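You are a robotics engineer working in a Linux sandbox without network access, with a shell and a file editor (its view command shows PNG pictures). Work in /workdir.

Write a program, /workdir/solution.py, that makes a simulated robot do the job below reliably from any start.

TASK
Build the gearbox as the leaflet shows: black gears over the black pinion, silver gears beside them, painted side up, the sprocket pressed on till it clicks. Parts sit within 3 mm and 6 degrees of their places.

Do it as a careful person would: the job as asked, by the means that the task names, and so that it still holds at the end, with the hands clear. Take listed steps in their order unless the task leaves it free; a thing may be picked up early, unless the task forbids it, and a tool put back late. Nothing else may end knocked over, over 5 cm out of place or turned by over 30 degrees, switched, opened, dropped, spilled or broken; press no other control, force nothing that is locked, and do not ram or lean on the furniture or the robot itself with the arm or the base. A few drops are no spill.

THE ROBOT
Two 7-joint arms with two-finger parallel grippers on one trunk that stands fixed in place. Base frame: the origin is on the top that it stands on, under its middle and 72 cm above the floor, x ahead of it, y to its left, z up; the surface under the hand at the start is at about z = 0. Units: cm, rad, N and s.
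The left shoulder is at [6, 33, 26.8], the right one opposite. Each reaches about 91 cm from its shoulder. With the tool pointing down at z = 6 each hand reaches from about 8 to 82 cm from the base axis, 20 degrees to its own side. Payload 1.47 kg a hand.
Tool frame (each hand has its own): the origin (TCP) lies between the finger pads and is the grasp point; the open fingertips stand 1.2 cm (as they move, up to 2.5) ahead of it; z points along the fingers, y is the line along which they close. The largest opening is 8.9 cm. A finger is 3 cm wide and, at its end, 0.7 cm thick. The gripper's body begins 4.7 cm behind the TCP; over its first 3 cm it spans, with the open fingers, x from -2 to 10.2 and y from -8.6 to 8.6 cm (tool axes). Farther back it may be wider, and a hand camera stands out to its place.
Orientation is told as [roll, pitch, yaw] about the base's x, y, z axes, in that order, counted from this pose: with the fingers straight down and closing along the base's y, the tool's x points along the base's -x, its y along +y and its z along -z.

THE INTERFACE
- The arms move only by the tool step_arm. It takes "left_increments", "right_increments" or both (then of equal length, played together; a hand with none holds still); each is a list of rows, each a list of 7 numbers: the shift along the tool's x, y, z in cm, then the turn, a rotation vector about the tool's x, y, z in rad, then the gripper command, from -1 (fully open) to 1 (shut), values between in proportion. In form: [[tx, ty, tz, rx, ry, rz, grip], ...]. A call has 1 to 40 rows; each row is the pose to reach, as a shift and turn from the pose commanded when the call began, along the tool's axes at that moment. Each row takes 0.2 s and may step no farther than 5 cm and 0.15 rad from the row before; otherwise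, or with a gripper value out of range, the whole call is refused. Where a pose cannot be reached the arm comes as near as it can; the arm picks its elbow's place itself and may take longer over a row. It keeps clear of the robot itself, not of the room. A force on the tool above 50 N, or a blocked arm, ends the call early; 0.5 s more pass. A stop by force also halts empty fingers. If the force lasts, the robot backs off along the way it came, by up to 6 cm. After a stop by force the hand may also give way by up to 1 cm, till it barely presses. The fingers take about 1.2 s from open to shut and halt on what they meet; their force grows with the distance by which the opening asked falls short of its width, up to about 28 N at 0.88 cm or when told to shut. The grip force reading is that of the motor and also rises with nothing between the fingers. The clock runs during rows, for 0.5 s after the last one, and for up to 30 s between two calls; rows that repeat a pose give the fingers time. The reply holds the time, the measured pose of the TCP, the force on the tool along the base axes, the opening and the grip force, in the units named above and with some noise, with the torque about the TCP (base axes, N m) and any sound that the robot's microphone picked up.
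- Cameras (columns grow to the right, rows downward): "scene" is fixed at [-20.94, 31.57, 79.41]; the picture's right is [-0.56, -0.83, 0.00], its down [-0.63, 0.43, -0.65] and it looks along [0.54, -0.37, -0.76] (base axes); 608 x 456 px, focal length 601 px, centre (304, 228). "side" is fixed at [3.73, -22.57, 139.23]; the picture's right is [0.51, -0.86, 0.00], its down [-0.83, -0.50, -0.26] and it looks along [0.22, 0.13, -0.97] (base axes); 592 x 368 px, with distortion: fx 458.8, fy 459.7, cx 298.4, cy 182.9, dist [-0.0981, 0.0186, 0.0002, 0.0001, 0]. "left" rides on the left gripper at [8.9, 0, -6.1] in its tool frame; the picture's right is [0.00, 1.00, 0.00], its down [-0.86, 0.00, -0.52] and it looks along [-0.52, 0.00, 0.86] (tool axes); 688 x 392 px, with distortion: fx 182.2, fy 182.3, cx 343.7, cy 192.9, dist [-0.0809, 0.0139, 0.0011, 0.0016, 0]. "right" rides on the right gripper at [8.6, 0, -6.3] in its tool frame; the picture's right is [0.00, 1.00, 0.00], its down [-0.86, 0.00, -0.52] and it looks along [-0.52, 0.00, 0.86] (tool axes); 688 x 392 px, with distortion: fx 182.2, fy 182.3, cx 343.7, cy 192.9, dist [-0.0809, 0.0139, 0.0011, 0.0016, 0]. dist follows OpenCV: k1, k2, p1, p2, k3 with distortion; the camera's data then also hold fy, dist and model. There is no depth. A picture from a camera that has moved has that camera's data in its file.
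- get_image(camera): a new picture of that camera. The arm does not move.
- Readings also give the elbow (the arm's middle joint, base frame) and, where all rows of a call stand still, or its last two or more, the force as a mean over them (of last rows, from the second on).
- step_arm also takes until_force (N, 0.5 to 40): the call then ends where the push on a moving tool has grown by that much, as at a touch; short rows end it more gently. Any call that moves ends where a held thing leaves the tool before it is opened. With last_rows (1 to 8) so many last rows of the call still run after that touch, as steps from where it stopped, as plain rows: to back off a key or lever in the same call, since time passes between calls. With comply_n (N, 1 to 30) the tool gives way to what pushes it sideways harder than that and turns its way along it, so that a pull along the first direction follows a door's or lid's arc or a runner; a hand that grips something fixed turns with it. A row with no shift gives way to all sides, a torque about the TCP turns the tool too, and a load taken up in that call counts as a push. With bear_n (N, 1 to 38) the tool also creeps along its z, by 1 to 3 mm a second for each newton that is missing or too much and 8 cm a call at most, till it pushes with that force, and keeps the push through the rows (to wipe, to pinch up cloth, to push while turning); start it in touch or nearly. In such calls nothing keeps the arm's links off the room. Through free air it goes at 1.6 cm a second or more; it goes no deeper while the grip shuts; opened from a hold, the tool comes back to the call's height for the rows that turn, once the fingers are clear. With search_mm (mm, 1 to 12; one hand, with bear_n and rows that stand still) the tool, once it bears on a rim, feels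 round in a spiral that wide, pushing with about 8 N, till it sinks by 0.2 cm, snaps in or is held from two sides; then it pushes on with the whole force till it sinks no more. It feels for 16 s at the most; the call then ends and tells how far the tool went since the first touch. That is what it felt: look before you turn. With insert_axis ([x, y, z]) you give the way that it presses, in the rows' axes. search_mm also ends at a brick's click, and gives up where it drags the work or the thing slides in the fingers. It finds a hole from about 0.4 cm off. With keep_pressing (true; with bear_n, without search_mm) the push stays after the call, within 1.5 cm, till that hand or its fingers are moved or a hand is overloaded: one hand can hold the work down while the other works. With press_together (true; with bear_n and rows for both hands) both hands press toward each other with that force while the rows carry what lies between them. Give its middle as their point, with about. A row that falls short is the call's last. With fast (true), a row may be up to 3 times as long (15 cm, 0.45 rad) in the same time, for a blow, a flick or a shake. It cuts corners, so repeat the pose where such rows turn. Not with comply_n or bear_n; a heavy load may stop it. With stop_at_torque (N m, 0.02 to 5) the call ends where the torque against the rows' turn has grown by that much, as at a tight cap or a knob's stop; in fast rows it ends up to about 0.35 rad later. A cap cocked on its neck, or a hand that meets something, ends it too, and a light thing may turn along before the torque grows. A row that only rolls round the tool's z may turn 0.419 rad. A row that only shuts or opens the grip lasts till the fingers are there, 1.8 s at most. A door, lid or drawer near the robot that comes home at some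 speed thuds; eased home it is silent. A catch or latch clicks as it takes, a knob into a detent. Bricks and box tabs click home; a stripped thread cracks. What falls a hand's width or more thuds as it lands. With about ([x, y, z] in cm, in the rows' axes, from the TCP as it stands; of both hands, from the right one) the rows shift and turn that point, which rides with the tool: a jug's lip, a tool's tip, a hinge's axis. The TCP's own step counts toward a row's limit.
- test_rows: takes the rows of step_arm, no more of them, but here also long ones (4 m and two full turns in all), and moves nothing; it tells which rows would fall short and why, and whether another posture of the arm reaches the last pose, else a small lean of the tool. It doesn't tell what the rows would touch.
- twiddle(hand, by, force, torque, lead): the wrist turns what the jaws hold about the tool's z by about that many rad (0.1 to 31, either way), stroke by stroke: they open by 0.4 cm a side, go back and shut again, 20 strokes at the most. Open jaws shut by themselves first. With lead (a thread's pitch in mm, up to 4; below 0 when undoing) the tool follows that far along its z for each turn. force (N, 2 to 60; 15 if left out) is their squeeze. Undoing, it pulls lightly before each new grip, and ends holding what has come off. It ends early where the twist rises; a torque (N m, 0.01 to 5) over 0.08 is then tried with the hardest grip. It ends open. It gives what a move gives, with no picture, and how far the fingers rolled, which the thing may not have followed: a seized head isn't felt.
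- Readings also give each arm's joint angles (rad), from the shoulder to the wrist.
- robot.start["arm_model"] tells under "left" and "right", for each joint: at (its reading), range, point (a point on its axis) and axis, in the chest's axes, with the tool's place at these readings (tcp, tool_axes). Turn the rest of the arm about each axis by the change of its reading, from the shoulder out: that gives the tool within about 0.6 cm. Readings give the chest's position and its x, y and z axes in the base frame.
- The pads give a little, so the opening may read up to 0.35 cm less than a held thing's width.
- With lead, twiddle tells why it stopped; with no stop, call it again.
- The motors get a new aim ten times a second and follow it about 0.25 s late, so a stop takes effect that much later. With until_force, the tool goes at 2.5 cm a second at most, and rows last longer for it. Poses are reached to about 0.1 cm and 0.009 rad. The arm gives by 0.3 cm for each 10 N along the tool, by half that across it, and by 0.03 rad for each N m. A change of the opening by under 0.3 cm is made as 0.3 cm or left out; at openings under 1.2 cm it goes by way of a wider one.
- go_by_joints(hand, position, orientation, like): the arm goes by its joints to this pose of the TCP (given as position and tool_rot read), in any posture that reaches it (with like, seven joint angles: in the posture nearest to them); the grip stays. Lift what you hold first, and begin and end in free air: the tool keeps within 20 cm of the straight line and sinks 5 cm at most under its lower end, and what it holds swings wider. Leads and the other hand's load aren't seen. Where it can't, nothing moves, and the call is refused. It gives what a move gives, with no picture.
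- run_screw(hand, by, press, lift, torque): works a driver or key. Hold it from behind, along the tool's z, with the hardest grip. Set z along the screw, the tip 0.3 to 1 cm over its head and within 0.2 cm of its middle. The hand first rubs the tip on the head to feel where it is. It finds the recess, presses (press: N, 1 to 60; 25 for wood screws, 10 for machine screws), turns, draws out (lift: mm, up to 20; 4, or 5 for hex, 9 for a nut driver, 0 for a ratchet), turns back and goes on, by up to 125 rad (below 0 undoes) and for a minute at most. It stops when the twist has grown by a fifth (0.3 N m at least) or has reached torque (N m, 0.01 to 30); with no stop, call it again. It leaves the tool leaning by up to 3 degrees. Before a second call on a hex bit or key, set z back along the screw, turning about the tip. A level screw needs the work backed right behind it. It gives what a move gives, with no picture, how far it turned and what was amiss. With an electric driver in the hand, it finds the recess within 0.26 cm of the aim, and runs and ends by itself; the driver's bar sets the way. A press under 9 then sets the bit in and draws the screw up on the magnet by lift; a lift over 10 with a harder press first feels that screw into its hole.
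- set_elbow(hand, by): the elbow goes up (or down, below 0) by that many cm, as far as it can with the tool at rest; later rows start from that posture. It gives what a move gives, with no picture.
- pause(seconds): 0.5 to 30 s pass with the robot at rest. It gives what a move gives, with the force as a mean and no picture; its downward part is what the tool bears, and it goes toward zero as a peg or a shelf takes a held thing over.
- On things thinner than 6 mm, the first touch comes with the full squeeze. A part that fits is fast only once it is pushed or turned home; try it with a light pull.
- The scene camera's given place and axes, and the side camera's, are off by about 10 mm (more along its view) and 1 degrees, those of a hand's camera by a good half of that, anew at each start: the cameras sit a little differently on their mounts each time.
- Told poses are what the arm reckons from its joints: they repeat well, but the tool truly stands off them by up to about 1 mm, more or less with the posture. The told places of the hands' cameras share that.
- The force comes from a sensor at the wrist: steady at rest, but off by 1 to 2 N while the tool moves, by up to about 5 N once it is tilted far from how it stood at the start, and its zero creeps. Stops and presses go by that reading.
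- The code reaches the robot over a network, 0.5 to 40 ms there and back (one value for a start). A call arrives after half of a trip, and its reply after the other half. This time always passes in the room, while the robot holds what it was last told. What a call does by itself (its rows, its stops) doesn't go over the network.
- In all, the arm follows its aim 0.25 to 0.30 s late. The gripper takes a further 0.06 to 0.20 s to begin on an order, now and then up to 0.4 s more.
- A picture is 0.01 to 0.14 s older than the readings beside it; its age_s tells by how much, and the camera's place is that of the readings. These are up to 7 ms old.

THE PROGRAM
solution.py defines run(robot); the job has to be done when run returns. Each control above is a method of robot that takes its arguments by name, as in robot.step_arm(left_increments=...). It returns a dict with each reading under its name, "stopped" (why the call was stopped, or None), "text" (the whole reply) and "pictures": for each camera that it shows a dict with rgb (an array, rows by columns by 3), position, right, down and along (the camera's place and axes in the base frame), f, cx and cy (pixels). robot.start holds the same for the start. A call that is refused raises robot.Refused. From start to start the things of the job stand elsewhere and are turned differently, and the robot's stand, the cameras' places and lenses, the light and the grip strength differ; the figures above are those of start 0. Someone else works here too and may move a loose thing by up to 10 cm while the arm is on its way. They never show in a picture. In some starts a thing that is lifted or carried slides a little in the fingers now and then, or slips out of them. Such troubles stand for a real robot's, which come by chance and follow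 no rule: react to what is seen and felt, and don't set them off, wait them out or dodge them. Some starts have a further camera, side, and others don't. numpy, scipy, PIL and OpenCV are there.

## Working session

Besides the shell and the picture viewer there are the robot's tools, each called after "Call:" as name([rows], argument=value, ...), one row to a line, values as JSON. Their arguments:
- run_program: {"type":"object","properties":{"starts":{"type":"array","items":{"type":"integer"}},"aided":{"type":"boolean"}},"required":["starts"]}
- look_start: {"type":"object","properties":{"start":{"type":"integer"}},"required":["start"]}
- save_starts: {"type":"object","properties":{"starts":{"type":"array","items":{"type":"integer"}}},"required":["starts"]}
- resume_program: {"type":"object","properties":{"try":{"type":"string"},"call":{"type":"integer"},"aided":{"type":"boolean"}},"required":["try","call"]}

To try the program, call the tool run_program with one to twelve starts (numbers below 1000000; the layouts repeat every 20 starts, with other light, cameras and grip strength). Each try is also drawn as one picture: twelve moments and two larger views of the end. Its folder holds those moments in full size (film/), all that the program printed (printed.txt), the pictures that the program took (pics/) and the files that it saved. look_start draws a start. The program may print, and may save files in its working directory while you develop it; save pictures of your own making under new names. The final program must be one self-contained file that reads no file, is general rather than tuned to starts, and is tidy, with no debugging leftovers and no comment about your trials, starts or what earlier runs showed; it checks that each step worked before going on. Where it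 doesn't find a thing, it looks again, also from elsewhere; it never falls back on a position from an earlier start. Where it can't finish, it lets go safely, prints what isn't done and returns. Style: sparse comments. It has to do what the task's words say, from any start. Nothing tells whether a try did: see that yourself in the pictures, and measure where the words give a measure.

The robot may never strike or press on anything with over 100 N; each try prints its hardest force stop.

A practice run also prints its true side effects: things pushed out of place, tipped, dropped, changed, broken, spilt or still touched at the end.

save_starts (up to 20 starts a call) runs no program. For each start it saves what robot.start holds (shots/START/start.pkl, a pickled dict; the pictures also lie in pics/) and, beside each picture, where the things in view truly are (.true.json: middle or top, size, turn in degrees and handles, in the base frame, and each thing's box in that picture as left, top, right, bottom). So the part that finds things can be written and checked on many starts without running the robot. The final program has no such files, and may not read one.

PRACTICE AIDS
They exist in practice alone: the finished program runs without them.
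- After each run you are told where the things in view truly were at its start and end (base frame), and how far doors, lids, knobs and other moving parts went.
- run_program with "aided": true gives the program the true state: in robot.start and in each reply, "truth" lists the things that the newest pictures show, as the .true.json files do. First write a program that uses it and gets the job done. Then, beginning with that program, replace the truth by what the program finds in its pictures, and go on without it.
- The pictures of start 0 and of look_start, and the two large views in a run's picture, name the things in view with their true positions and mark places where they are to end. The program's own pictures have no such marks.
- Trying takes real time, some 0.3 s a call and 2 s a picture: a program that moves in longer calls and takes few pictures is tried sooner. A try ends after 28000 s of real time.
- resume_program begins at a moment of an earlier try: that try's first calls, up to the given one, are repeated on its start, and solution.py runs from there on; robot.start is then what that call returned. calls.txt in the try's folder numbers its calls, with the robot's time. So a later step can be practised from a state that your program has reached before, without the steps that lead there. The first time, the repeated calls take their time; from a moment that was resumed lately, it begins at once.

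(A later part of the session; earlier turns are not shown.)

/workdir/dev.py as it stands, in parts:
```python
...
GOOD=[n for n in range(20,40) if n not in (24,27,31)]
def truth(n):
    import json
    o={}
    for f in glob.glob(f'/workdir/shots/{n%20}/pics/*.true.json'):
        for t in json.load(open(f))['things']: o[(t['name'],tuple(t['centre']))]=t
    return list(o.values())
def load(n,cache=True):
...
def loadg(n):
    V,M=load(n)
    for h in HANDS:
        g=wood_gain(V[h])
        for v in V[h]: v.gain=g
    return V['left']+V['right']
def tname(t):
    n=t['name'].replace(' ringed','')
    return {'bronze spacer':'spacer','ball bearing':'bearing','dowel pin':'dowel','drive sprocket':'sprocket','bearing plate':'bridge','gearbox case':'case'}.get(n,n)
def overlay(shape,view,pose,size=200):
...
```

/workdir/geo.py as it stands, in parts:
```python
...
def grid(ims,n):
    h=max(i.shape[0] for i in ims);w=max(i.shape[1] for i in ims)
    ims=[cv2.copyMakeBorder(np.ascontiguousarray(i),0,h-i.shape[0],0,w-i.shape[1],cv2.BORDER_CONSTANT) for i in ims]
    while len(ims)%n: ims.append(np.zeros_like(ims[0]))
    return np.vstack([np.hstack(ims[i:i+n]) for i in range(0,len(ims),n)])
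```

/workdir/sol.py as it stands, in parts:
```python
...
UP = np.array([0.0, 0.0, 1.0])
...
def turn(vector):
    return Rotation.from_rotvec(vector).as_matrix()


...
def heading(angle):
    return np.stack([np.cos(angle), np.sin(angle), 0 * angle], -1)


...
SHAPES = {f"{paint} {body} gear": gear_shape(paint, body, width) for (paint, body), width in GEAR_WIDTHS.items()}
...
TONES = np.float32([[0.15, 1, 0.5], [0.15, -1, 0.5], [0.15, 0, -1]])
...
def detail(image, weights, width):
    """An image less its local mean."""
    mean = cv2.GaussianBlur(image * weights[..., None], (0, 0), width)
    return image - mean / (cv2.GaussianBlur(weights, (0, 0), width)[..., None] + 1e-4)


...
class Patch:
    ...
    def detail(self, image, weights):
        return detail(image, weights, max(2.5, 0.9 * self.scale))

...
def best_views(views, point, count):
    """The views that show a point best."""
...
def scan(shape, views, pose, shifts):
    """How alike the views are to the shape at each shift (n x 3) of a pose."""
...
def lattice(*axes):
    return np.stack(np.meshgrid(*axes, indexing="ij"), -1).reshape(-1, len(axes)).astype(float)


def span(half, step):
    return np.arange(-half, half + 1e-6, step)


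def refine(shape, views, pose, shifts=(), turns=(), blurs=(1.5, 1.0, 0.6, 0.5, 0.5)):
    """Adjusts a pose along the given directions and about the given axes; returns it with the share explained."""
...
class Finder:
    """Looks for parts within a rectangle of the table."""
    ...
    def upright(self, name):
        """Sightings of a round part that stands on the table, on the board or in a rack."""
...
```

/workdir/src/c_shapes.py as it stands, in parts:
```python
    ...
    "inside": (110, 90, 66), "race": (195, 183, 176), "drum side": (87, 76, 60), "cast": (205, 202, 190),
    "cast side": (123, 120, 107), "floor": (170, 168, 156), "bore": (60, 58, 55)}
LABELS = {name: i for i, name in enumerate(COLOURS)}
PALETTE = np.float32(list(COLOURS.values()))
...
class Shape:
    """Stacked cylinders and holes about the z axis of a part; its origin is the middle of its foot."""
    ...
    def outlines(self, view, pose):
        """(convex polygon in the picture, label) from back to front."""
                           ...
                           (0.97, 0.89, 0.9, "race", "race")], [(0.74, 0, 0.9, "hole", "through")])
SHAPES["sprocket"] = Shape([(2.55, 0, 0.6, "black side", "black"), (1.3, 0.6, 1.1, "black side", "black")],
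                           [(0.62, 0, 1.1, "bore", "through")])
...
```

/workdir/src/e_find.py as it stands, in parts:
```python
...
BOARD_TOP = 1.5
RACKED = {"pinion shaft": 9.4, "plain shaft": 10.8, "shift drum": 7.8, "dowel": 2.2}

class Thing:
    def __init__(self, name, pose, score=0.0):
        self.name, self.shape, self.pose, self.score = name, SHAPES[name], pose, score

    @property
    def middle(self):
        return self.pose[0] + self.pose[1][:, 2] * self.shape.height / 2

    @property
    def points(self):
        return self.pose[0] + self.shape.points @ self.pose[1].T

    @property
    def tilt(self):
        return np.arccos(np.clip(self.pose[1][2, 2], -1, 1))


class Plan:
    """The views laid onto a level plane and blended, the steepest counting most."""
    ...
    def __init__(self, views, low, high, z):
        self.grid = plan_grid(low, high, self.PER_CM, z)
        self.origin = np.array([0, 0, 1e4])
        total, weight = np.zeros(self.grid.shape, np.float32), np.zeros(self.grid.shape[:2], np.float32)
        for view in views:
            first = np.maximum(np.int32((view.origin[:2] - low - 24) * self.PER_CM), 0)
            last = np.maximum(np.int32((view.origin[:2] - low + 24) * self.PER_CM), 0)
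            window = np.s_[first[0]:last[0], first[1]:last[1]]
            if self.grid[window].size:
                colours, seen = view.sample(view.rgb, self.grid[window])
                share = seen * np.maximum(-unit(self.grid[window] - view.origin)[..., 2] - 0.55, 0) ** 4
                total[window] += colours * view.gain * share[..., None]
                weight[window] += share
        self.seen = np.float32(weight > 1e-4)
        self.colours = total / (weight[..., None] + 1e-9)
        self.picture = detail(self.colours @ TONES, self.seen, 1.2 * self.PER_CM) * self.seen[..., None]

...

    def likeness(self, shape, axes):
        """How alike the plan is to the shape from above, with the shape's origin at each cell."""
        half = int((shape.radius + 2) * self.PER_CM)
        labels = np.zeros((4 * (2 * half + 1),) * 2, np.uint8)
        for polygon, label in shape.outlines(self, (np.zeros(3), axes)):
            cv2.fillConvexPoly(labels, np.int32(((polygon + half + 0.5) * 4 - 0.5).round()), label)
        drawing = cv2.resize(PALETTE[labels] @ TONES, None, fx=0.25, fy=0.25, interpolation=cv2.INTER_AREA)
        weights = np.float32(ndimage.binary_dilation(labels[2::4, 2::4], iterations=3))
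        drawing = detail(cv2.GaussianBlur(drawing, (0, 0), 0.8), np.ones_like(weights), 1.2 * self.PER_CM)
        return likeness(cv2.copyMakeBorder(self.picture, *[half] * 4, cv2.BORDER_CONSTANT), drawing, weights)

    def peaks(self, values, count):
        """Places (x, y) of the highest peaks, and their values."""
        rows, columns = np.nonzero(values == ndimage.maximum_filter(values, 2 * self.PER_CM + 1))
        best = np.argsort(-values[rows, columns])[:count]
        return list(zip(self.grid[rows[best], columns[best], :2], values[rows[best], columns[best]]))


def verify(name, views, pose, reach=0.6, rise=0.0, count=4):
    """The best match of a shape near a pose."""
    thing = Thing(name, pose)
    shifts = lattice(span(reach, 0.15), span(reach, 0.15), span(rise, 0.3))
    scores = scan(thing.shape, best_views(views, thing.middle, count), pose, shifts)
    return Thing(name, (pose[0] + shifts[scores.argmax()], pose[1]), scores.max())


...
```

```bash
cd /workdir && cat > t.py <<'EOF'
from dev import *
ims=[]
for n in GOOD[:16]:
    V=loadg(n)
    F=Finder(V,(8,-56),(58,-20))
    S=F.upright('sprocket')
    p,e=refine(SHAPES['sprocket'],best_views(V,S[0].middle,4),S[0].pose,np.eye(3))
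    print(n,p[0],round(S[0].score,2),round(e,2))
    for v in best_views(V,S[0].middle,2): ims.append(overlay(SHAPES['sprocket'],v,p,180))
cv2.imwrite('tmp/a.png',grid(ims,4))
EOF
OMP_NUM_THREADS=1 python3 t.py
```

```text
20 [ 29.19 -42.2    1.45] 0.58 0.66
21 [ 34.06 -33.36   1.48] 0.67 0.7
22 [ 31.54 -37.53   1.46] 0.54 0.56
23 [ 31.58 -33.83   1.53] 0.66 0.69
25 [ 32.86 -40.88   1.52] 0.59 0.65
26 [ 26.63 -46.67   1.49] 0.55 0.65
28 [ 30.13 -28.85   1.54] 0.63 0.62
29 [ 28.83 -43.03   1.46] 0.57 0.65
30 [ 33.44 -46.43   1.6 ] 0.38 0.62
32 [ 35.06 -43.46   1.55] 0.5 0.61
33 [ 34.53 -35.78   1.54] 0.68 0.67
34 [ 31.9  -31.97   1.49] 0.7 0.71
35 [ 33.55 -44.21   1.55] 0.53 0.68
36 [ 31.66 -35.16   1.45] 0.7 0.74
37 [ 33.82 -37.25   1.45] 0.53 0.55
38 [ 29.6  -26.17   1.5 ] 0.59 0.61
```

View /workdir/tmp/a.png

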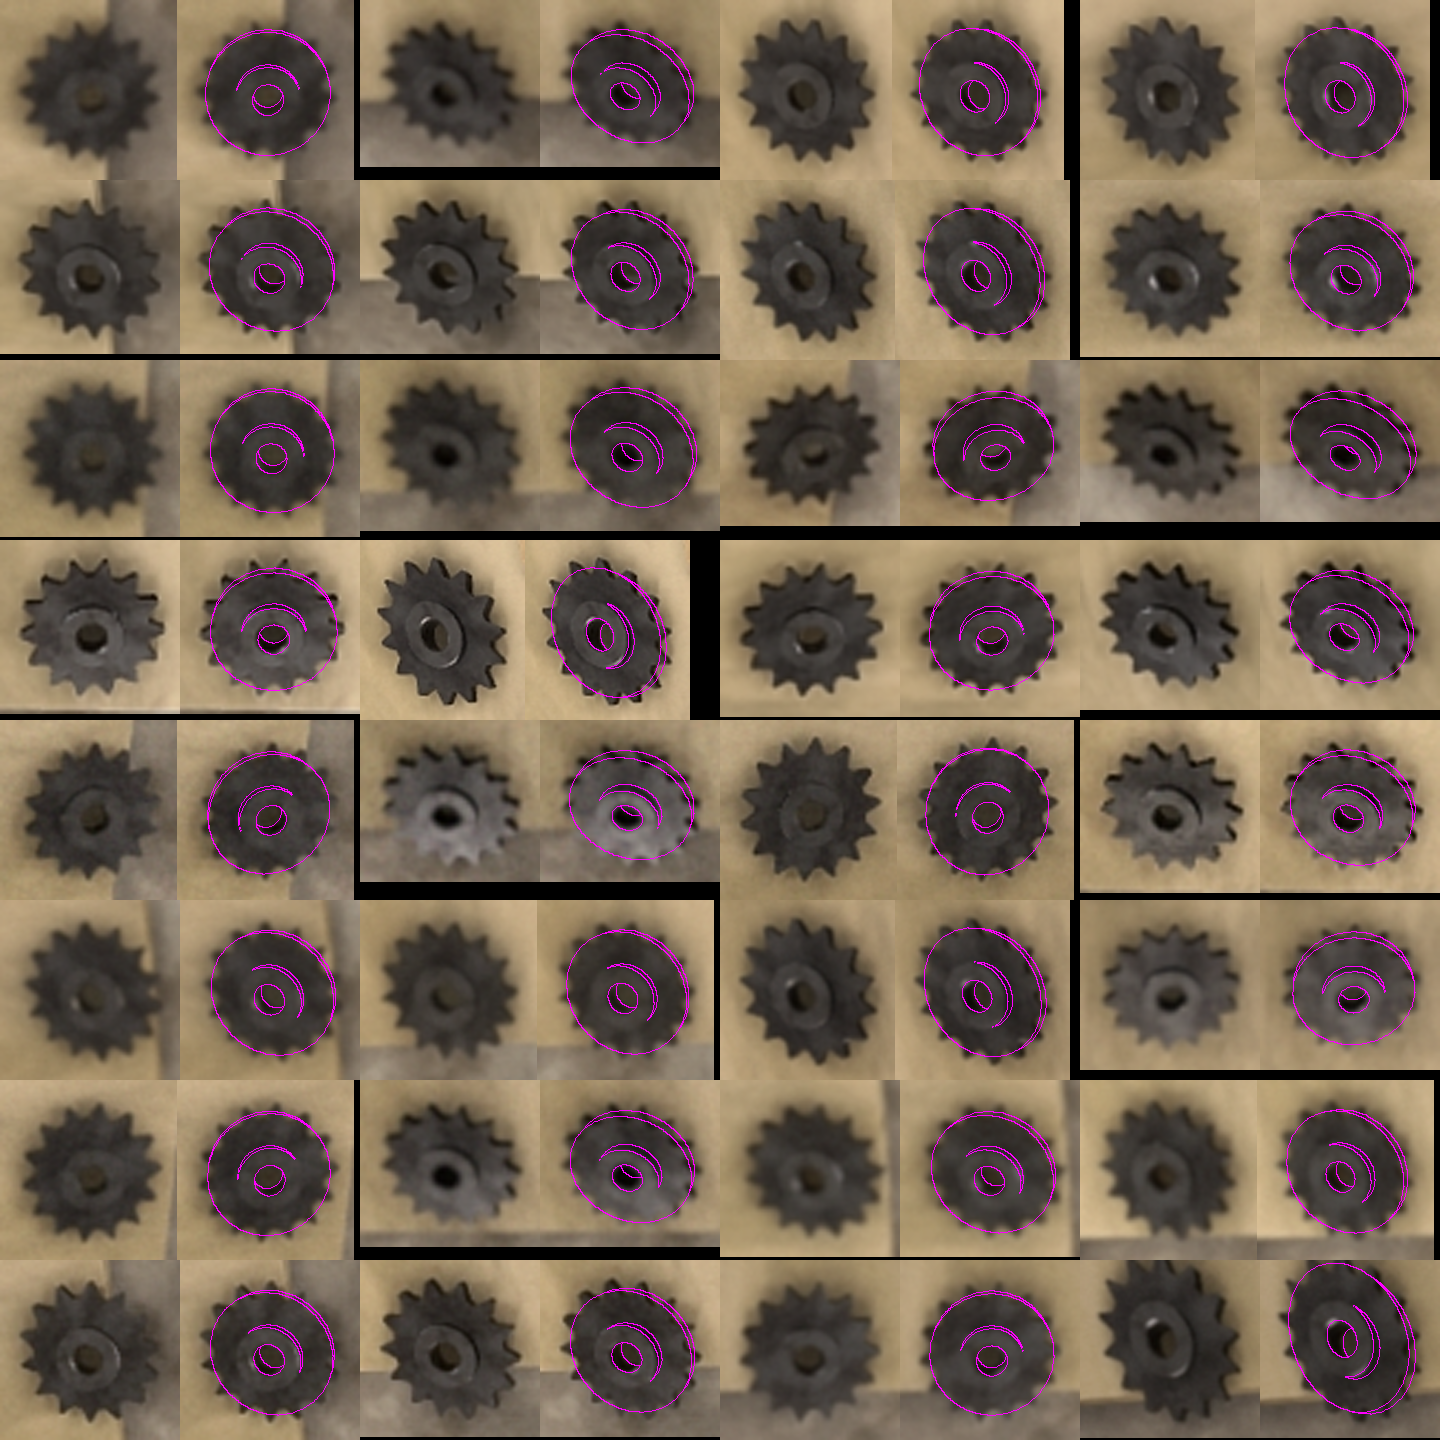

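```bash
cd /workdir && python3 - <<'EOF'
s=open('src/c_shapes.py').read()
s=s.replace('''Shape([(2.55, 0, 0.6, "black side", "black"), (1.3, 0.6, 1.1, "black side", "black")],''','''Shape([(2.85, 0.2, 0.4, "tips", "tips"), (2.4, 0.1, 0.6, "black", "black"),
                            (1.3, 0.6, 1.1, "black side", "black")],''')
s=s.replace('''"bore": (60, 58, 55)}''','''"bore": (60, 58, 55),
    "tips": (118, 107, 88)}''')
open('src/c_shapes.py','w').write(s)
s=open('src/e_find.py').read()
a=s.index('    def likeness(self, shape, axes):');b=s.index('    def peaks(')
s=s[:a]+'''    def likeness(self, shape, axes):
        """How alike the plan is to the shape from above, with the shape's middle at each cell."""
        foot = -axes[:, 2] * shape.height / 2
        half = int((abs(foot + shape.points @ axes.T)[:, :2].max() + 1.5) * self.PER_CM)
        labels = np.zeros((4 * (2 * half + 1),) * 2, np.uint8)
        for polygon, label in shape.outlines(self, (foot, axes)):
            cv2.fillConvexPoly(labels, np.int32(((polygon + half + 0.5) * 4 - 0.5).round()), label)
        drawing = cv2.resize(PALETTE[labels] @ TONES, None, fx=0.25, fy=0.25, interpolation=cv2.INTER_AREA)
        weights = np.float32(ndimage.binary_dilation(labels[2::4, 2::4], iterations=3))
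        drawing = detail(cv2.GaussianBlur(drawing, (0, 0), 0.8), np.ones_like(weights), 1.2 * self.PER_CM)
        alike = likeness(cv2.copyMakeBorder(self.picture, *[half] * 4, cv2.BORDER_CONSTANT), drawing, weights)
        return alike - self.taken

'''+s[b:]
s=s.replace('''        self.colours = total''','''        self.taken = np.zeros_like(weight)
        self.colours = total''')
a=s.index('def verify(')
s=s[:a]+'''    def take(self, thing):
        if thing.name not in ("case", "bridge"):
            self.taken[np.linalg.norm(self.grid[..., :2] - thing.middle[:2], axis=2) < thing.shape.radius] = 1


def tipped(tilt, bearing):
    return turn(tilt * heading(bearing + np.pi / 2))


def verify(name, views, pose, reach=0.6, rise=0.0, count=4):
    """The best match of a shape near a pose."""
    thing = Thing(name, pose)
    shifts = lattice(span(reach, 0.15), span(reach, 0.15), span(rise, 0.3))
    scores = scan(thing.shape, best_views(views, thing.middle, count), pose, shifts)
    return Thing(name, (pose[0] + shifts[scores.argmax()], pose[1]), scores.max())


def polish(thing, views):
    """Fits a pose closely; a part that stands nearly level is taken to stand level on what is under it."""
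    views, sideways = best_views(views, thing.middle, 5), np.eye(3)[:2]
    name, shape, (place, axes) = thing.name, thing.shape, thing.pose
    if name in ("case", "bridge"):
        pose = refine(SHAPES["lugs"] if name == "case" else shape, views, thing.pose, np.eye(3), [UP])[0]
        return verify(name, views, pose, 0.0)
    if name in RACKED and thing.tilt < 0.01:
        return verify(name, views, refine(shape, views, thing.pose, sideways)[0], 0.0)
    for _ in range(2):
        place, axes = refine(shape, views, (place, axes), np.eye(3), np.linalg.svd(axes[None, :, 2])[2][1:])[0]
    if name in TWO_SIDED and axes[2, 2] < 0:
        place, axes = place + axes[:, 2] * shape.height, axes * [1, -1, -1]
    thing = verify(name, views, (place, axes), 0.0)
    level = min((0.0, BOARD_TOP), key=lambda z: abs(z + shape.height / 2 - thing.middle[2]))
    if min(thing.tilt, np.pi - thing.tilt) < 0.2 and abs(level + shape.height / 2 - thing.middle[2]) < 0.25:
        axes = tipped(np.pi * (thing.tilt > 1), 0.0)
        place = np.r_[thing.middle[:2], level + shape.height / 2] - axes[:, 2] * shape.height / 2
        return verify(name, views, refine(shape, views, (place, axes), sideways)[0], 0.0)
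    return thing


def sure_score(name):
    return 0.68 if name.endswith("gear") or name == "bearing" else 0.55 if name == "spacer" else 0.45


class Finder:
    """Looks for parts within a rectangle of the table."""

    def __init__(self, views, low, high, known=()):
        self.views, self.low, self.high = views, np.array(low), np.array(high)
        self.plans, self.known = {}, list(known)

    def plan(self, z):
        z = round(z * 2) / 2
        if z not in self.plans:
            self.plans[z] = Plan(self.views, self.low, self.high, z)
        for thing in self.known:
            self.plans[z].take(thing)
        return self.plans[z]

    def oblong(self, name, foot):
        """Sightings of the case or the bridge, level at any turn."""
        shape, found = SHAPES[name], []
        plan = self.plan(foot + shape.height - 0.1)
        for angle in np.radians(np.arange(0, 360, 10)):
            found += [(value, place, angle) for place, value in plan.peaks(plan.likeness(shape, turn(angle * UP)), 1)]
        found.sort(key=lambda entry: -entry[0])
        return [verify(name, self.views, (np.r_[place, foot], turn((angle + more) * UP)))
                for _, place, angle in found[:3] for more in span(0.08, 0.04)]

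    def upright(self, name):
        """Sightings of a part that stands on the table, on the board or in a rack."""
        if name in ("case", "bridge"):
            return self.oblong(name, BOARD_TOP + (0.8 if name == "bridge" else 0))
        shape, found = SHAPES[name], []
        for foot in (BOARD_TOP + 0.4,) if name in RACKED else (0.0, BOARD_TOP):
            plan = self.plan(foot + RACKED.get(name, min(shape.height, 1.05)))
            for place, _ in plan.peaks(plan.likeness(shape, np.eye(3)), 30 if name in RACKED else 4):
                found.append(verify(name, self.views, (np.r_[place, foot], np.eye(3))))
        return found

    def askew(self, name):
        """Sightings of a part that leans, lies, stands on its rim or is upside down."""
        if name in ("case", "bridge"):
            return []
        shape, found = SHAPES[name], []
        tilts = [(90, 24)] if name in RACKED else [(25, 6), (50, 10), (80, 12)]
        if name not in RACKED and name not in TWO_SIDED:
            tilts += [(130, 8), (180, 1)]
        for tilt, count in tilts:
            for bearing in np.arange(count) * 2 * np.pi / count:
                axes = tipped(np.radians(tilt), bearing)
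                foot = -(shape.points @ axes[2]).min()
                for level in (0.0, BOARD_TOP):
                    plan = self.plan(level + foot + axes[2, 2] * shape.height / 2 + 0.3)
                    found += [(value, np.r_[place - axes[:2, 2] * shape.height / 2, level + foot], axes)
                              for place, value in plan.peaks(plan.likeness(shape, axes), 3)]
        found.sort(key=lambda entry: -entry[0])
        return [verify(name, self.views, (place, axes), 0.9, 0.3) for _, place, axes in found[:60]]

    def apart(self, thing):
        return all(np.linalg.norm(thing.middle - other.middle) > 0.7 * (thing.shape.radius + other.shape.radius)
                   for other in self.known if other.name not in ("case", "bridge") and thing.name not in ("case", "bridge"))

    def find(self, names):
        """As many of the named things as can be found, the clearest sightings first."""
        wanted, found, sightings = list(names), [], []
        for search, leniency in ((self.upright, 0.0), (self.askew, 0.15)):
            for name in sorted(set(wanted)):
                fresh = sorted(filter(self.apart, search(name)), key=lambda thing: -thing.score)
                count = wanted.count(name) * (4 if leniency else 1) + ("gear" in name)
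                sightings += [polish(thing, self.views) for thing in fresh[:count] if thing.score > 0.25]
            for thing in sorted(sightings, key=lambda thing: -thing.score):
                if thing.name in wanted and thing.score > sure_score(thing.name) - leniency and self.apart(thing):
                    wanted.remove(thing.name)
                    found.append(thing)
                    self.known.append(thing)
        return found
'''
s=s.replace('''

class Thing:''','''TWO_SIDED = ("spacer", "bearing", "dowel")


class Thing:''')
s=s.replace('''best, 2 * self.PER_CM + 1))''','XX')
s=s.replace('''self.grid[rows[best], columns[best], :2], values[rows[best], columns[best]]))


    def take''','''self.grid[rows[best], columns[best], :2], values[rows[best], columns[best]]))

    def take''')
s=s.replace('''2.2}
TWO''','''2.2}
TWO''')
open('src/e_find.py','w').write(s)
EOF
cat > t.py <<'EOF'
from dev import *
from multiprocessing import Pool
cv2.setNumThreads(1)
NAMES=list(SHAPES)+['spacer','bearing','dowel'];NAMES.remove('lugs')
def job(n):
    V=loadg(n);T=truth(n);t0=time.time()
    F=Finder(V,(8,-56),(58,50));found=F.find(NAMES);out=[]
    for t in T:
        c=[f for f in found if f.name==tname(t)]
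        if not c: out.append(f'MISSING {tname(t)} {t["centre"]} {t["tilt"]}');continue
        f=min(c,key=lambda f:np.linalg.norm(f.middle-t['centre']));e=f.middle-t['centre']
        tt=t['tilt']%180
        if abs(e).max()>0.15 or tt or f.tilt>0.01: out.append(f'{f.name} {t["centre"]} err {e} tilt {tt} {np.degrees(f.tilt):.0f} ax {f.pose[1][:,2]} sc {f.score:.2f}')
    return n,len(found),[f'{f.name} {f.score:.2f}' for f in found if f.name in('sprocket','case','bridge')],round(time.time()-t0),out
with Pool(2) as p:
    for a in p.imap(job,GOOD):
        print(*a[:4]);[print('    ',o) for o in a[4]]
EOF
OMP_NUM_THREADS=1 python3 t.py
```

```text
20 18 ['bridge 0.74', 'case 0.64', 'sprocket 0.42'] 44
     bearing [20.3, -25.6, 1.4] err [28.69 -2.34  0.55] tilt 48 0 ax [0. 0. 1.] sc 0.88
21 19 ['sprocket 0.75', 'bridge 0.73', 'case 0.62'] 24
22 19 ['bridge 0.75', 'case 0.57', 'sprocket 0.35'] 46
     bearing [19.9, -31.3, 1.2] err [0.06 0.15 0.03] tilt 37 39 ax [-0.63  0.    0.78] sc 0.67
23 19 ['bridge 0.73', 'sprocket 0.70', 'case 0.55'] 24
     pinion shaft [44.0, 5.0, 6.6] err [ 0.04 -0.15  0.  ] tilt 0 0 ax [0. 0. 1.] sc 0.77
     spacer [50.0, 27.5, 1.9] err [ 0.08 -0.01 -0.31] tilt 0 3 ax [-0.04 -0.02  1.  ] sc 0.81
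25 19 ['bridge 0.74', 'case 0.58', 'sprocket 0.46'] 26
     bearing [48.5, -25.9, 2.0] err [ 0.01 -0.16 -0.05] tilt 0 0 ax [0. 0. 1.] sc 0.91
26 19 ['bridge 0.74', 'case 0.62', 'sprocket 0.46'] 25
28 18 ['bridge 0.71', 'sprocket 0.67', 'case 0.58'] 31
     bearing [15.3, -23.4, 1.4] err [18.53 17.07  0.55] tilt 47 0 ax [0. 0. 1.] sc 0.87
29 19 ['bridge 0.73', 'case 0.58', 'sprocket 0.56'] 21
30 18 ['bridge 0.74', 'case 0.57', 'sprocket 0.32'] 49
     bearing [20.2, -29.3, 1.4] err [ 3.93 -6.35  0.55] tilt 45 0 ax [0. 0. 1.] sc 0.87
32 19 ['bridge 0.71', 'case 0.54', 'sprocket 0.50'] 23
     spacer [50.1, 17.7, 1.9] err [ 0.18 -0.06 -0.05] tilt 0 0 ax [0. 0. 1.] sc 0.67
33 18 ['bridge 0.73', 'sprocket 0.61', 'case 0.59'] 28
     red silver gear [18.7, 28.8, 1.5] err [ 0.   -0.02  0.07] tilt 18 12 ax [-0.22 -0.    0.98] sc 0.81
     blue black gear [32.5, -25.6, 2.2] err [ 0.02 -0.16  0.  ] tilt 0 0 ax [0. 0. 1.] sc 0.92
     green silver gear [33.4, -17.6, 2.2] err [ 0.01 -0.17  0.  ] tilt 0 0 ax [0. 0. 1.] sc 0.86
     bearing [20.5, -28.3, 1.6] err [ 1.84 -7.14  0.35] tilt 62 0 ax [0. 0. 1.] sc 0.85
34 18 ['bridge 0.76', 'sprocket 0.73', 'case 0.59'] 30
     spacer [53.0, -2.4, 1.1] err [-11.02  34.29   0.75] tilt 90 0 ax [0. 0. 1.] sc 0.90
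     bearing [20.3, -27.4, 1.4] err [19.54 14.56  0.55] tilt 48 0 ax [0. 0. 1.] sc 0.86
35 18 ['bridge 0.75', 'case 0.62', 'sprocket 0.46'] 37
     spacer [52.8, -3.4, 1.1] err [-12.6  -36.03   1.2 ] tilt 90 81 ax [-0.99 -0.01  0.16] sc 0.51
     bearing [21.0, -47.7, 1.5] err [29.04 24.89  0.45] tilt 51 0 ax [0. 0. 1.] sc 0.87
36 19 ['bridge 0.76', 'sprocket 0.67', 'case 0.61'] 42
     yellow black gear [20.2, 14.6, 1.6] err [-0.    0.   -0.06] tilt 55 52 ax [-0.79 -0.    0.62] sc 0.83
37 19 ['bridge 0.73', 'case 0.56', 'sprocket 0.38'] 53
38 19 ['bridge 0.75', 'case 0.59', 'sprocket 0.40'] 44
     blue black gear [35.2, -19.4, 2.2] err [-0.16  0.08  0.  ] tilt 0 0 ax [0. 0. 1.] sc 0.91
     spacer [38.2, 3.9, 1.9] err [-0.15  0.01 -0.05] tilt 0 0 ax [0. 0. 1.] sc 0.87
     shift drum [44.0, 2.5, 6.8] err [-0.16  0.02  0.  ] tilt 0 0 ax [0. 0. 1.] sc 0.56
39 19 ['bridge 0.75', 'sprocket 0.70', 'case 0.61'] 25
```

```bash
cd /workdir && sed -n '/^def run/,$p' runs/018_start0/solution.py; echo ------; cat runs/018_start0/printed.txt | cut -c1-170 | tail -40; echo -----; sed -n '/^def run/,$p' runs/012_start0/solution.py | head -70; python3 -c "
from dev import *
for n in range(20):
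    s=pickle.load(open(f'shots/{n}/start.pkl','rb'));o=[]
    for h,side in(('left',1),('right',-1)):
        p=s[h+'_position'];az=np.arctan2(p[1]-33*side,p[0]-6);j=s[h+'_joint angles']
        o+=[p[0],p[1],p[2],side*(s[h+'_tool_rot'][2]-az),np.pi+j[6],j[2]]
    print(n,np.array(o))
print([k for k in s])
"
```

```text
def run(robot):
    np.set_printoptions(suppress=True)
    b=Bot(robot); b.g['right']=G(1.8); b.g['left']=G(3.7); h='right'
    R=rpy(0,0,-np.pi/2); b.R=R
    def T(name,cam=None):
        o=[(t['centre'],t['tilt'],t['foot_top_z']) for t in b.snap(cam or h,name)['truth'] if name in t['name']];print('   ',o);return o
    def rep(tag,r):
        print(tag,r[h+'_position'],r[h+'_contact_force'],r[h+'_tool_rot'],r[h+'_opening'],r['time_s'],(r['stopped'] or '')[:30],extra(r))
    def pick(xy,w,zt,yaw=None,name=None):
        z=zt+tip(w)
        b.go(h,[*xy,22],R if yaw is None else rpy(0,0,yaw),G(w+2))
        b.go(h,[*xy,z+4])
        if name:
            xy=(T(name)+T(name,'scene')+[[xy]])[0][0][:2];b.go(h,[*xy,z+4])
        b.snap(h,'pre');rep('down',b.go(h,[*xy,z],step=1.0))
        r=b.go(h,[*xy,z],g=1,hold=4,free=False); rep('grip',r)
        b.go(h,[*xy,z+2.5],step=0.5,free=False)
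        b.go(h,[*xy,20]); b.snap(h,'held');return z
    def up(z=22):
        b.go(h,b.cmd[h][0]+[0,0,2],step=0.5,free=False);b.go(h,[*b.cmd[h][0][:2],z])
    def push(xy,fs,ff=-0.016):
        xy=np.array(xy);u=xy-[6,-33];u/=np.linalg.norm(u)
        c=b.cmd[h][0].copy();F=np.zeros(3);p=b.pose(h)[0]
        for f in fs:
            c[2]-=(f-F[2])/21
            c[:2]+=-(p[:2]-xy)*0.4+0.02*F[:2]+ff*u*(f-F[2])
            r=b.go(h,c.copy(),step=0.15,hold=2,free=False);F=np.array(r[h+'_contact_force']);p=b.pose(h)[0]
            if r['stopped']: break
            rep(f'  {f} c={np.round(c-[*xy,0],2)}',r)
        b.go(h,[*xy,p[2]+0.3],step=0.4,free=False)
    def press(xy,ztop,w,fs,tag):
        b.go(h,[*xy,ztop+tip(w)+2.5],R,g=G(w),hold=4);b.go(h,[*xy,ztop+tip(w)+0.5])
        r=b.go(h,[*xy,ztop+tip(w)-1.5],step=0.1,until_force=2);rep('touch '+tag,r);print('   tip z',r[h+'_position'][2]-tip(w))
        push(xy,fs)
        up(19)
    X=28.5
    A=(X,-2.8);B=(X,-7.0);C=(X,-12);P1=(X,1.2);P2=(X,-15.2)
    b.g['left']=G(5);b.g['right']=G(2)
    xy=[32.8,-36.1];b.go(h,[*xy,20],rpy(0,0,0),G(4))
    b.go(h,[*xy,8]);b.go(h,[*xy,5.5]);rep('down',b.go(h,[*xy,3.5],step=0.1,until_force=2))
    z=b.pose(h)[0][2]+0.15+tip(2.6)-tip(4);print('plate top',b.pose(h)[0][2]-tip(4))
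    b.go(h,[*xy,z]);rep('grip',b.go(h,[*xy,z],g=1,hold=4,free=False));b.go(h,[*xy,z+2.5],step=0.5,free=False);b.go(h,[*xy,22]);b.snap(h,'held')
    b.go(h,[*B,22],R);b.go(h,[*B,z+12.5]);b.snap(h,'sprocket hover');T('sprocket')
    r=b.go(h,[*B,z+10],step=0.1,until_force=3);rep('sprocket',r);T('sprocket')
    push(B,[6,12,18,24,30,34,38,41]);T('sprocket')
    b.go(h,b.cmd[h][0],g=G(5),hold=3,free=False);up();T('sprocket');T('plate');T('bearing')
    b.save()
------
down [32.83, -36.11, 4.52] [0.5, -0.6, 0.7] [0.002, 0.0, 0.0] 4.0 650.7 stopped in row 12 (right hand) []
plate top 2.1351225658770074
grip [32.79, -36.04, 4.8] [0.6, -0.5, 0.3] [-0.004, 0.003, 0.0] 2.6 653.3  []
    [([28.5, -7.1, 14.5], 0, [13.9, 15.1])]
sprocket [28.53, -6.95, 15.58] [0.5, -0.4, 0.6] [0.0, -0.002, -1.571] 2.6 665.5 stopped in row 19 (right hand) []
    [([28.6, -7.0, 12.8], 0, [12.2, 13.4])]
  6 c=[-0.04 -0.04 15.29] [28.52, -6.97, 15.57] [0.5, -0.2, 4.1] [0.0, 0.0, -1.571] 2.6 667.1  []
  12 c=[-0.13 -0.15 14.92] [28.55, -6.96, 15.56] [-0.3, -0.8, 11.4] [0.003, 0.003, -1.571] 2.6 668.7  []
  18 c=[-0.22 -0.27 14.6 ] [28.54, -6.97, 15.54] [-0.5, 0.0, 15.9] [0.007, 0.007, -1.571] 2.6 670.3  []
  24 c=[-0.33 -0.38 14.22] [28.52, -6.99, 15.34] [1.0, 0.0, 20.5] [0.012, 0.009, -1.571] 2.56 671.9  []
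  30 c=[-0.42 -0.49 13.77] [28.51, -7.0, 15.29] [0.5, -0.6, 25.6] [0.012, 0.012, -1.571] 2.56 673.6  []
  34 c=[-0.5  -0.61 13.37] [28.51, -6.98, 15.24] [-2.8, -0.9, 34.0] [0.01, 0.012, -1.569] 2.56 675.2  ['heard: snap']
  38 c=[-0.6  -0.68 13.18] [28.49, -6.98, 15.24] [-0.3, -1.1, 35.2] [0.012, 0.014, -1.569] 2.56 676.6  []
  41 c=[-0.67 -0.78 12.9 ] [28.49, -6.99, 15.24] [-0.9, -1.2, 40.6] [0.014, 0.014, -1.569] 2.56 678.2  []
    [([28.5, -7.1, 12.7], 1, [12.1, 13.3])]
    [([28.5, -7.0, 12.7], 0, [12.1, 13.2])]
    [([28.5, -7.1, 11.4], 0, [10.9, 11.8])]
    [([28.5, -2.8, 11.7], 0, [11.2, 12.1]), ([28.5, -7.0, 11.7], 0, [11.2, 12.1]), ([28.5, -7.1, 11.4], 0, [10.9, 11.8])]
-----
def run(robot):
    b=Bot(robot); b.g['right']=1; b.g['left']=G(3.7); h='right'
    R=rpy(0,0,-np.pi/2); b.R=R
    def T(name): print('   ',[(t['centre'],t['tilt'],t['foot_top_z']) for t in b.snap(h,name)['truth'] if name in t['name']])
    def rep(tag,r):
        print(tag,r[h+'_position'],r[h+'_contact_force'],r[h+'_tool_rot'],r[h+'_opening'],r['time_s'],(r['stopped'] or '')[:40],extra(r))
    def dither(p,dz,rad,n=36,per=5):
        p0,Rc=b.cmd[h];rows=[]
        for i in range(1,n+1):
            a=2*np.pi*i/per;k=rad*min(1,i/3,(n-i)/3)
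            q=p+np.array([k*np.cos(a),k*np.sin(a),-dz*i/n])
            rows.append(list(Rc.T@(q-p0))+[0,0,0,1])
        rows+=[rows[-1]]*2
        b.last=robot.step_arm(right_increments=rows);b.cmd[h]=(q,Rc)
        return b.last
    def pick(xy,w,zt,yaw=None):
        z=zt+tip(w)
        b.go(h,[*xy,22],R if yaw is None else rpy(0,0,yaw),G(w+2))
        b.go(h,[*xy,z+4]);b.go(h,[*xy,z],step=1.5)
        r=b.go(h,[*xy,z],g=1,hold=4,free=False); rep('grip',r)
        b.go(h,[*xy,z+2.5],step=0.5,free=False)
        b.go(h,[*xy,24]); return z
    def up(z=22):
        b.go(h,b.cmd[h][0]+[0,0,2],step=0.5);b.go(h,[*b.cmd[h][0][:2],z])
    def press(xy,ztop,w,f,tag):
        b.go(h,[*xy,ztop+tip(w)+1.5],R,g=G(w),hold=4);b.go(h,[*xy,ztop+tip(w)+0.5])
        r=b.go(h,[*xy,ztop+tip(w)-1.5],step=0.1,until_force=2);rep('touch '+tag,r)
        r=b.bear(h,f,comply_n=1);rep(f'bear {f}',r);print('   tip z',r[h+'_position'][2]-tip(w))
        up(19)
    X=28.5
    A=(X,-2.8);B=(X,-7.0);C=(X,-12);P1=(X,1.2);P2=(X,-15.2)
    for P in (P1,P2):
        if P==P2:
            pick((24,-27),0.8,3.2,0);b.go(h,[*P,24],R)
        b.go(h,[*P,15.5],R); rep('hover',b.go(h,[*P,15.0]))
        rep('set',b.go(h,[*P,14.0],step=0.1,until_force=2))
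        b.go(h,b.cmd[h][0],g=G(2.5),hold=3,free=False);up(17);T('dowel')
        press(P,12.9,0,30,'dowel');T('dowel')
        up(22)
    z=pick((44,-12.5),3.2,7.7);b.go(h,[*C,24]);b.go(h,[*C,z+3]);rep('drum',b.go(h,[*C,z+0.4],step=0.2,until_force=6))
    b.go(h,b.cmd[h][0],g=G(5),hold=3,free=False);up();T('drum')
    b.snap(h,'case')
    z=pick((42.45,-30.9),4.2,2.0);b.go(h,[*B,24]);b.go(h,[*B,z+11.8]);b.snap(h,'bridge hover')
    r=b.go(h,[*B,z+8.7],step=0.15,until_force=6);rep('bridge',r);print('bottom',r[h+'_position'][2]-z+2)
    b.snap(h,'bridge low');b.snap('scene','bridge low')
    b.save()
0 [ 35.59  16.32  36.75   0.51   0.72  -0.4   37.14 -12.42  32.75   0.59   0.74  -0.41]
1 [38.87 25.06 31.66  0.24  0.73 -0.75 38.25 -8.47 36.69  0.65  0.67 -0.1 ]
2 [34.48 18.67 36.22  0.47  0.78 -0.49 38.45 -7.3  30.06  0.67  0.67 -0.02]
3 [44.54 36.55 30.3  -0.09  5.9   0.76 45.7  -7.5  26.39  0.57  0.57  0.1 ]
4 [46.75 43.28 26.33 -0.25  5.92  0.59 46.03 -4.42 35.3   0.62  0.63  0.22]
5 [ 44.14  13.85  28.08   0.46   0.5   -0.22  42.35 -18.71  30.21   0.37   0.71  -0.84]
6 [ 38.77   5.6   31.87   0.7    0.68   0.12  39.74 -23.62  31.95   0.27   0.72  -0.76]
7 [44.47 46.15 26.51 -0.33  5.93  0.1  46.17 -2.78 32.75  0.64  0.66  0.18]
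8 [33.5  31.92 36.55  0.04  0.56 -0.55 46.25 -1.71 36.16  0.66  0.68  0.22]
9 [ 36.47  14.2   33.23   0.55   0.73  -0.41  35.07 -17.4   33.25   0.49   0.73  -0.43]
10 [ 37.05  12.63  36.43   0.58   0.68  -0.28  40.48 -22.33  32.58   0.3    0.72  -0.78]
11 [43.11 30.04 27.59  0.08  0.34 -0.65 38.92 -3.85 31.39  0.72  0.71  0.07]
12 [ 35.89  15.65  32.76   0.53   0.73  -0.42  42.17 -19.03  30.02   0.37   0.71  -0.84]
13 [37.72 26.77 32.34  0.2   0.8  -0.77 37.91 -9.89 34.74  0.63  0.67 -0.17]
14 [46.67 31.8  27.14  0.03  6.    0.94 45.43 -8.93 26.39  0.55  0.54  0.1 ]
15 [ 38.14   8.84  34.47   0.64   0.68  -0.16  40.51 -30.44  37.09   0.07   0.65  -0.8 ]
16 [ 42.46  18.41  27.05   0.38   0.45  -0.26  45.88 -18.69  26.24   0.35   0.75  -1.14]
17 [ 42.02  26.47  26.12   0.18   0.47  -0.69  37.86 -10.21  34.88   0.62   0.67  -0.17]
18 [37.85 26.61 30.83  0.2   0.8  -0.78 45.36 -9.12 26.36  0.55  0.54  0.1 ]
19 [ 42.39  18.49  28.63   0.38   0.45  -0.26  40.25 -22.85  30.07   0.29   0.73  -0.8 ]
['stopped', 'text', 'time_s', 'left_position', 'left_tool_rot', 'left_contact_force', 'left_wrist_torque', 'left_opening', 'left_finger_force', 'left_joint angles', 'left_elbow', 'right_position', 'right_tool_rot', 'right_contact_force', 'right_wrist_torque', 'right_opening', 'right_finger_force', 'right_joint angles', 'right_elbow', 'chest position', 'chest axes', 'pictures', 'arm_model']
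```

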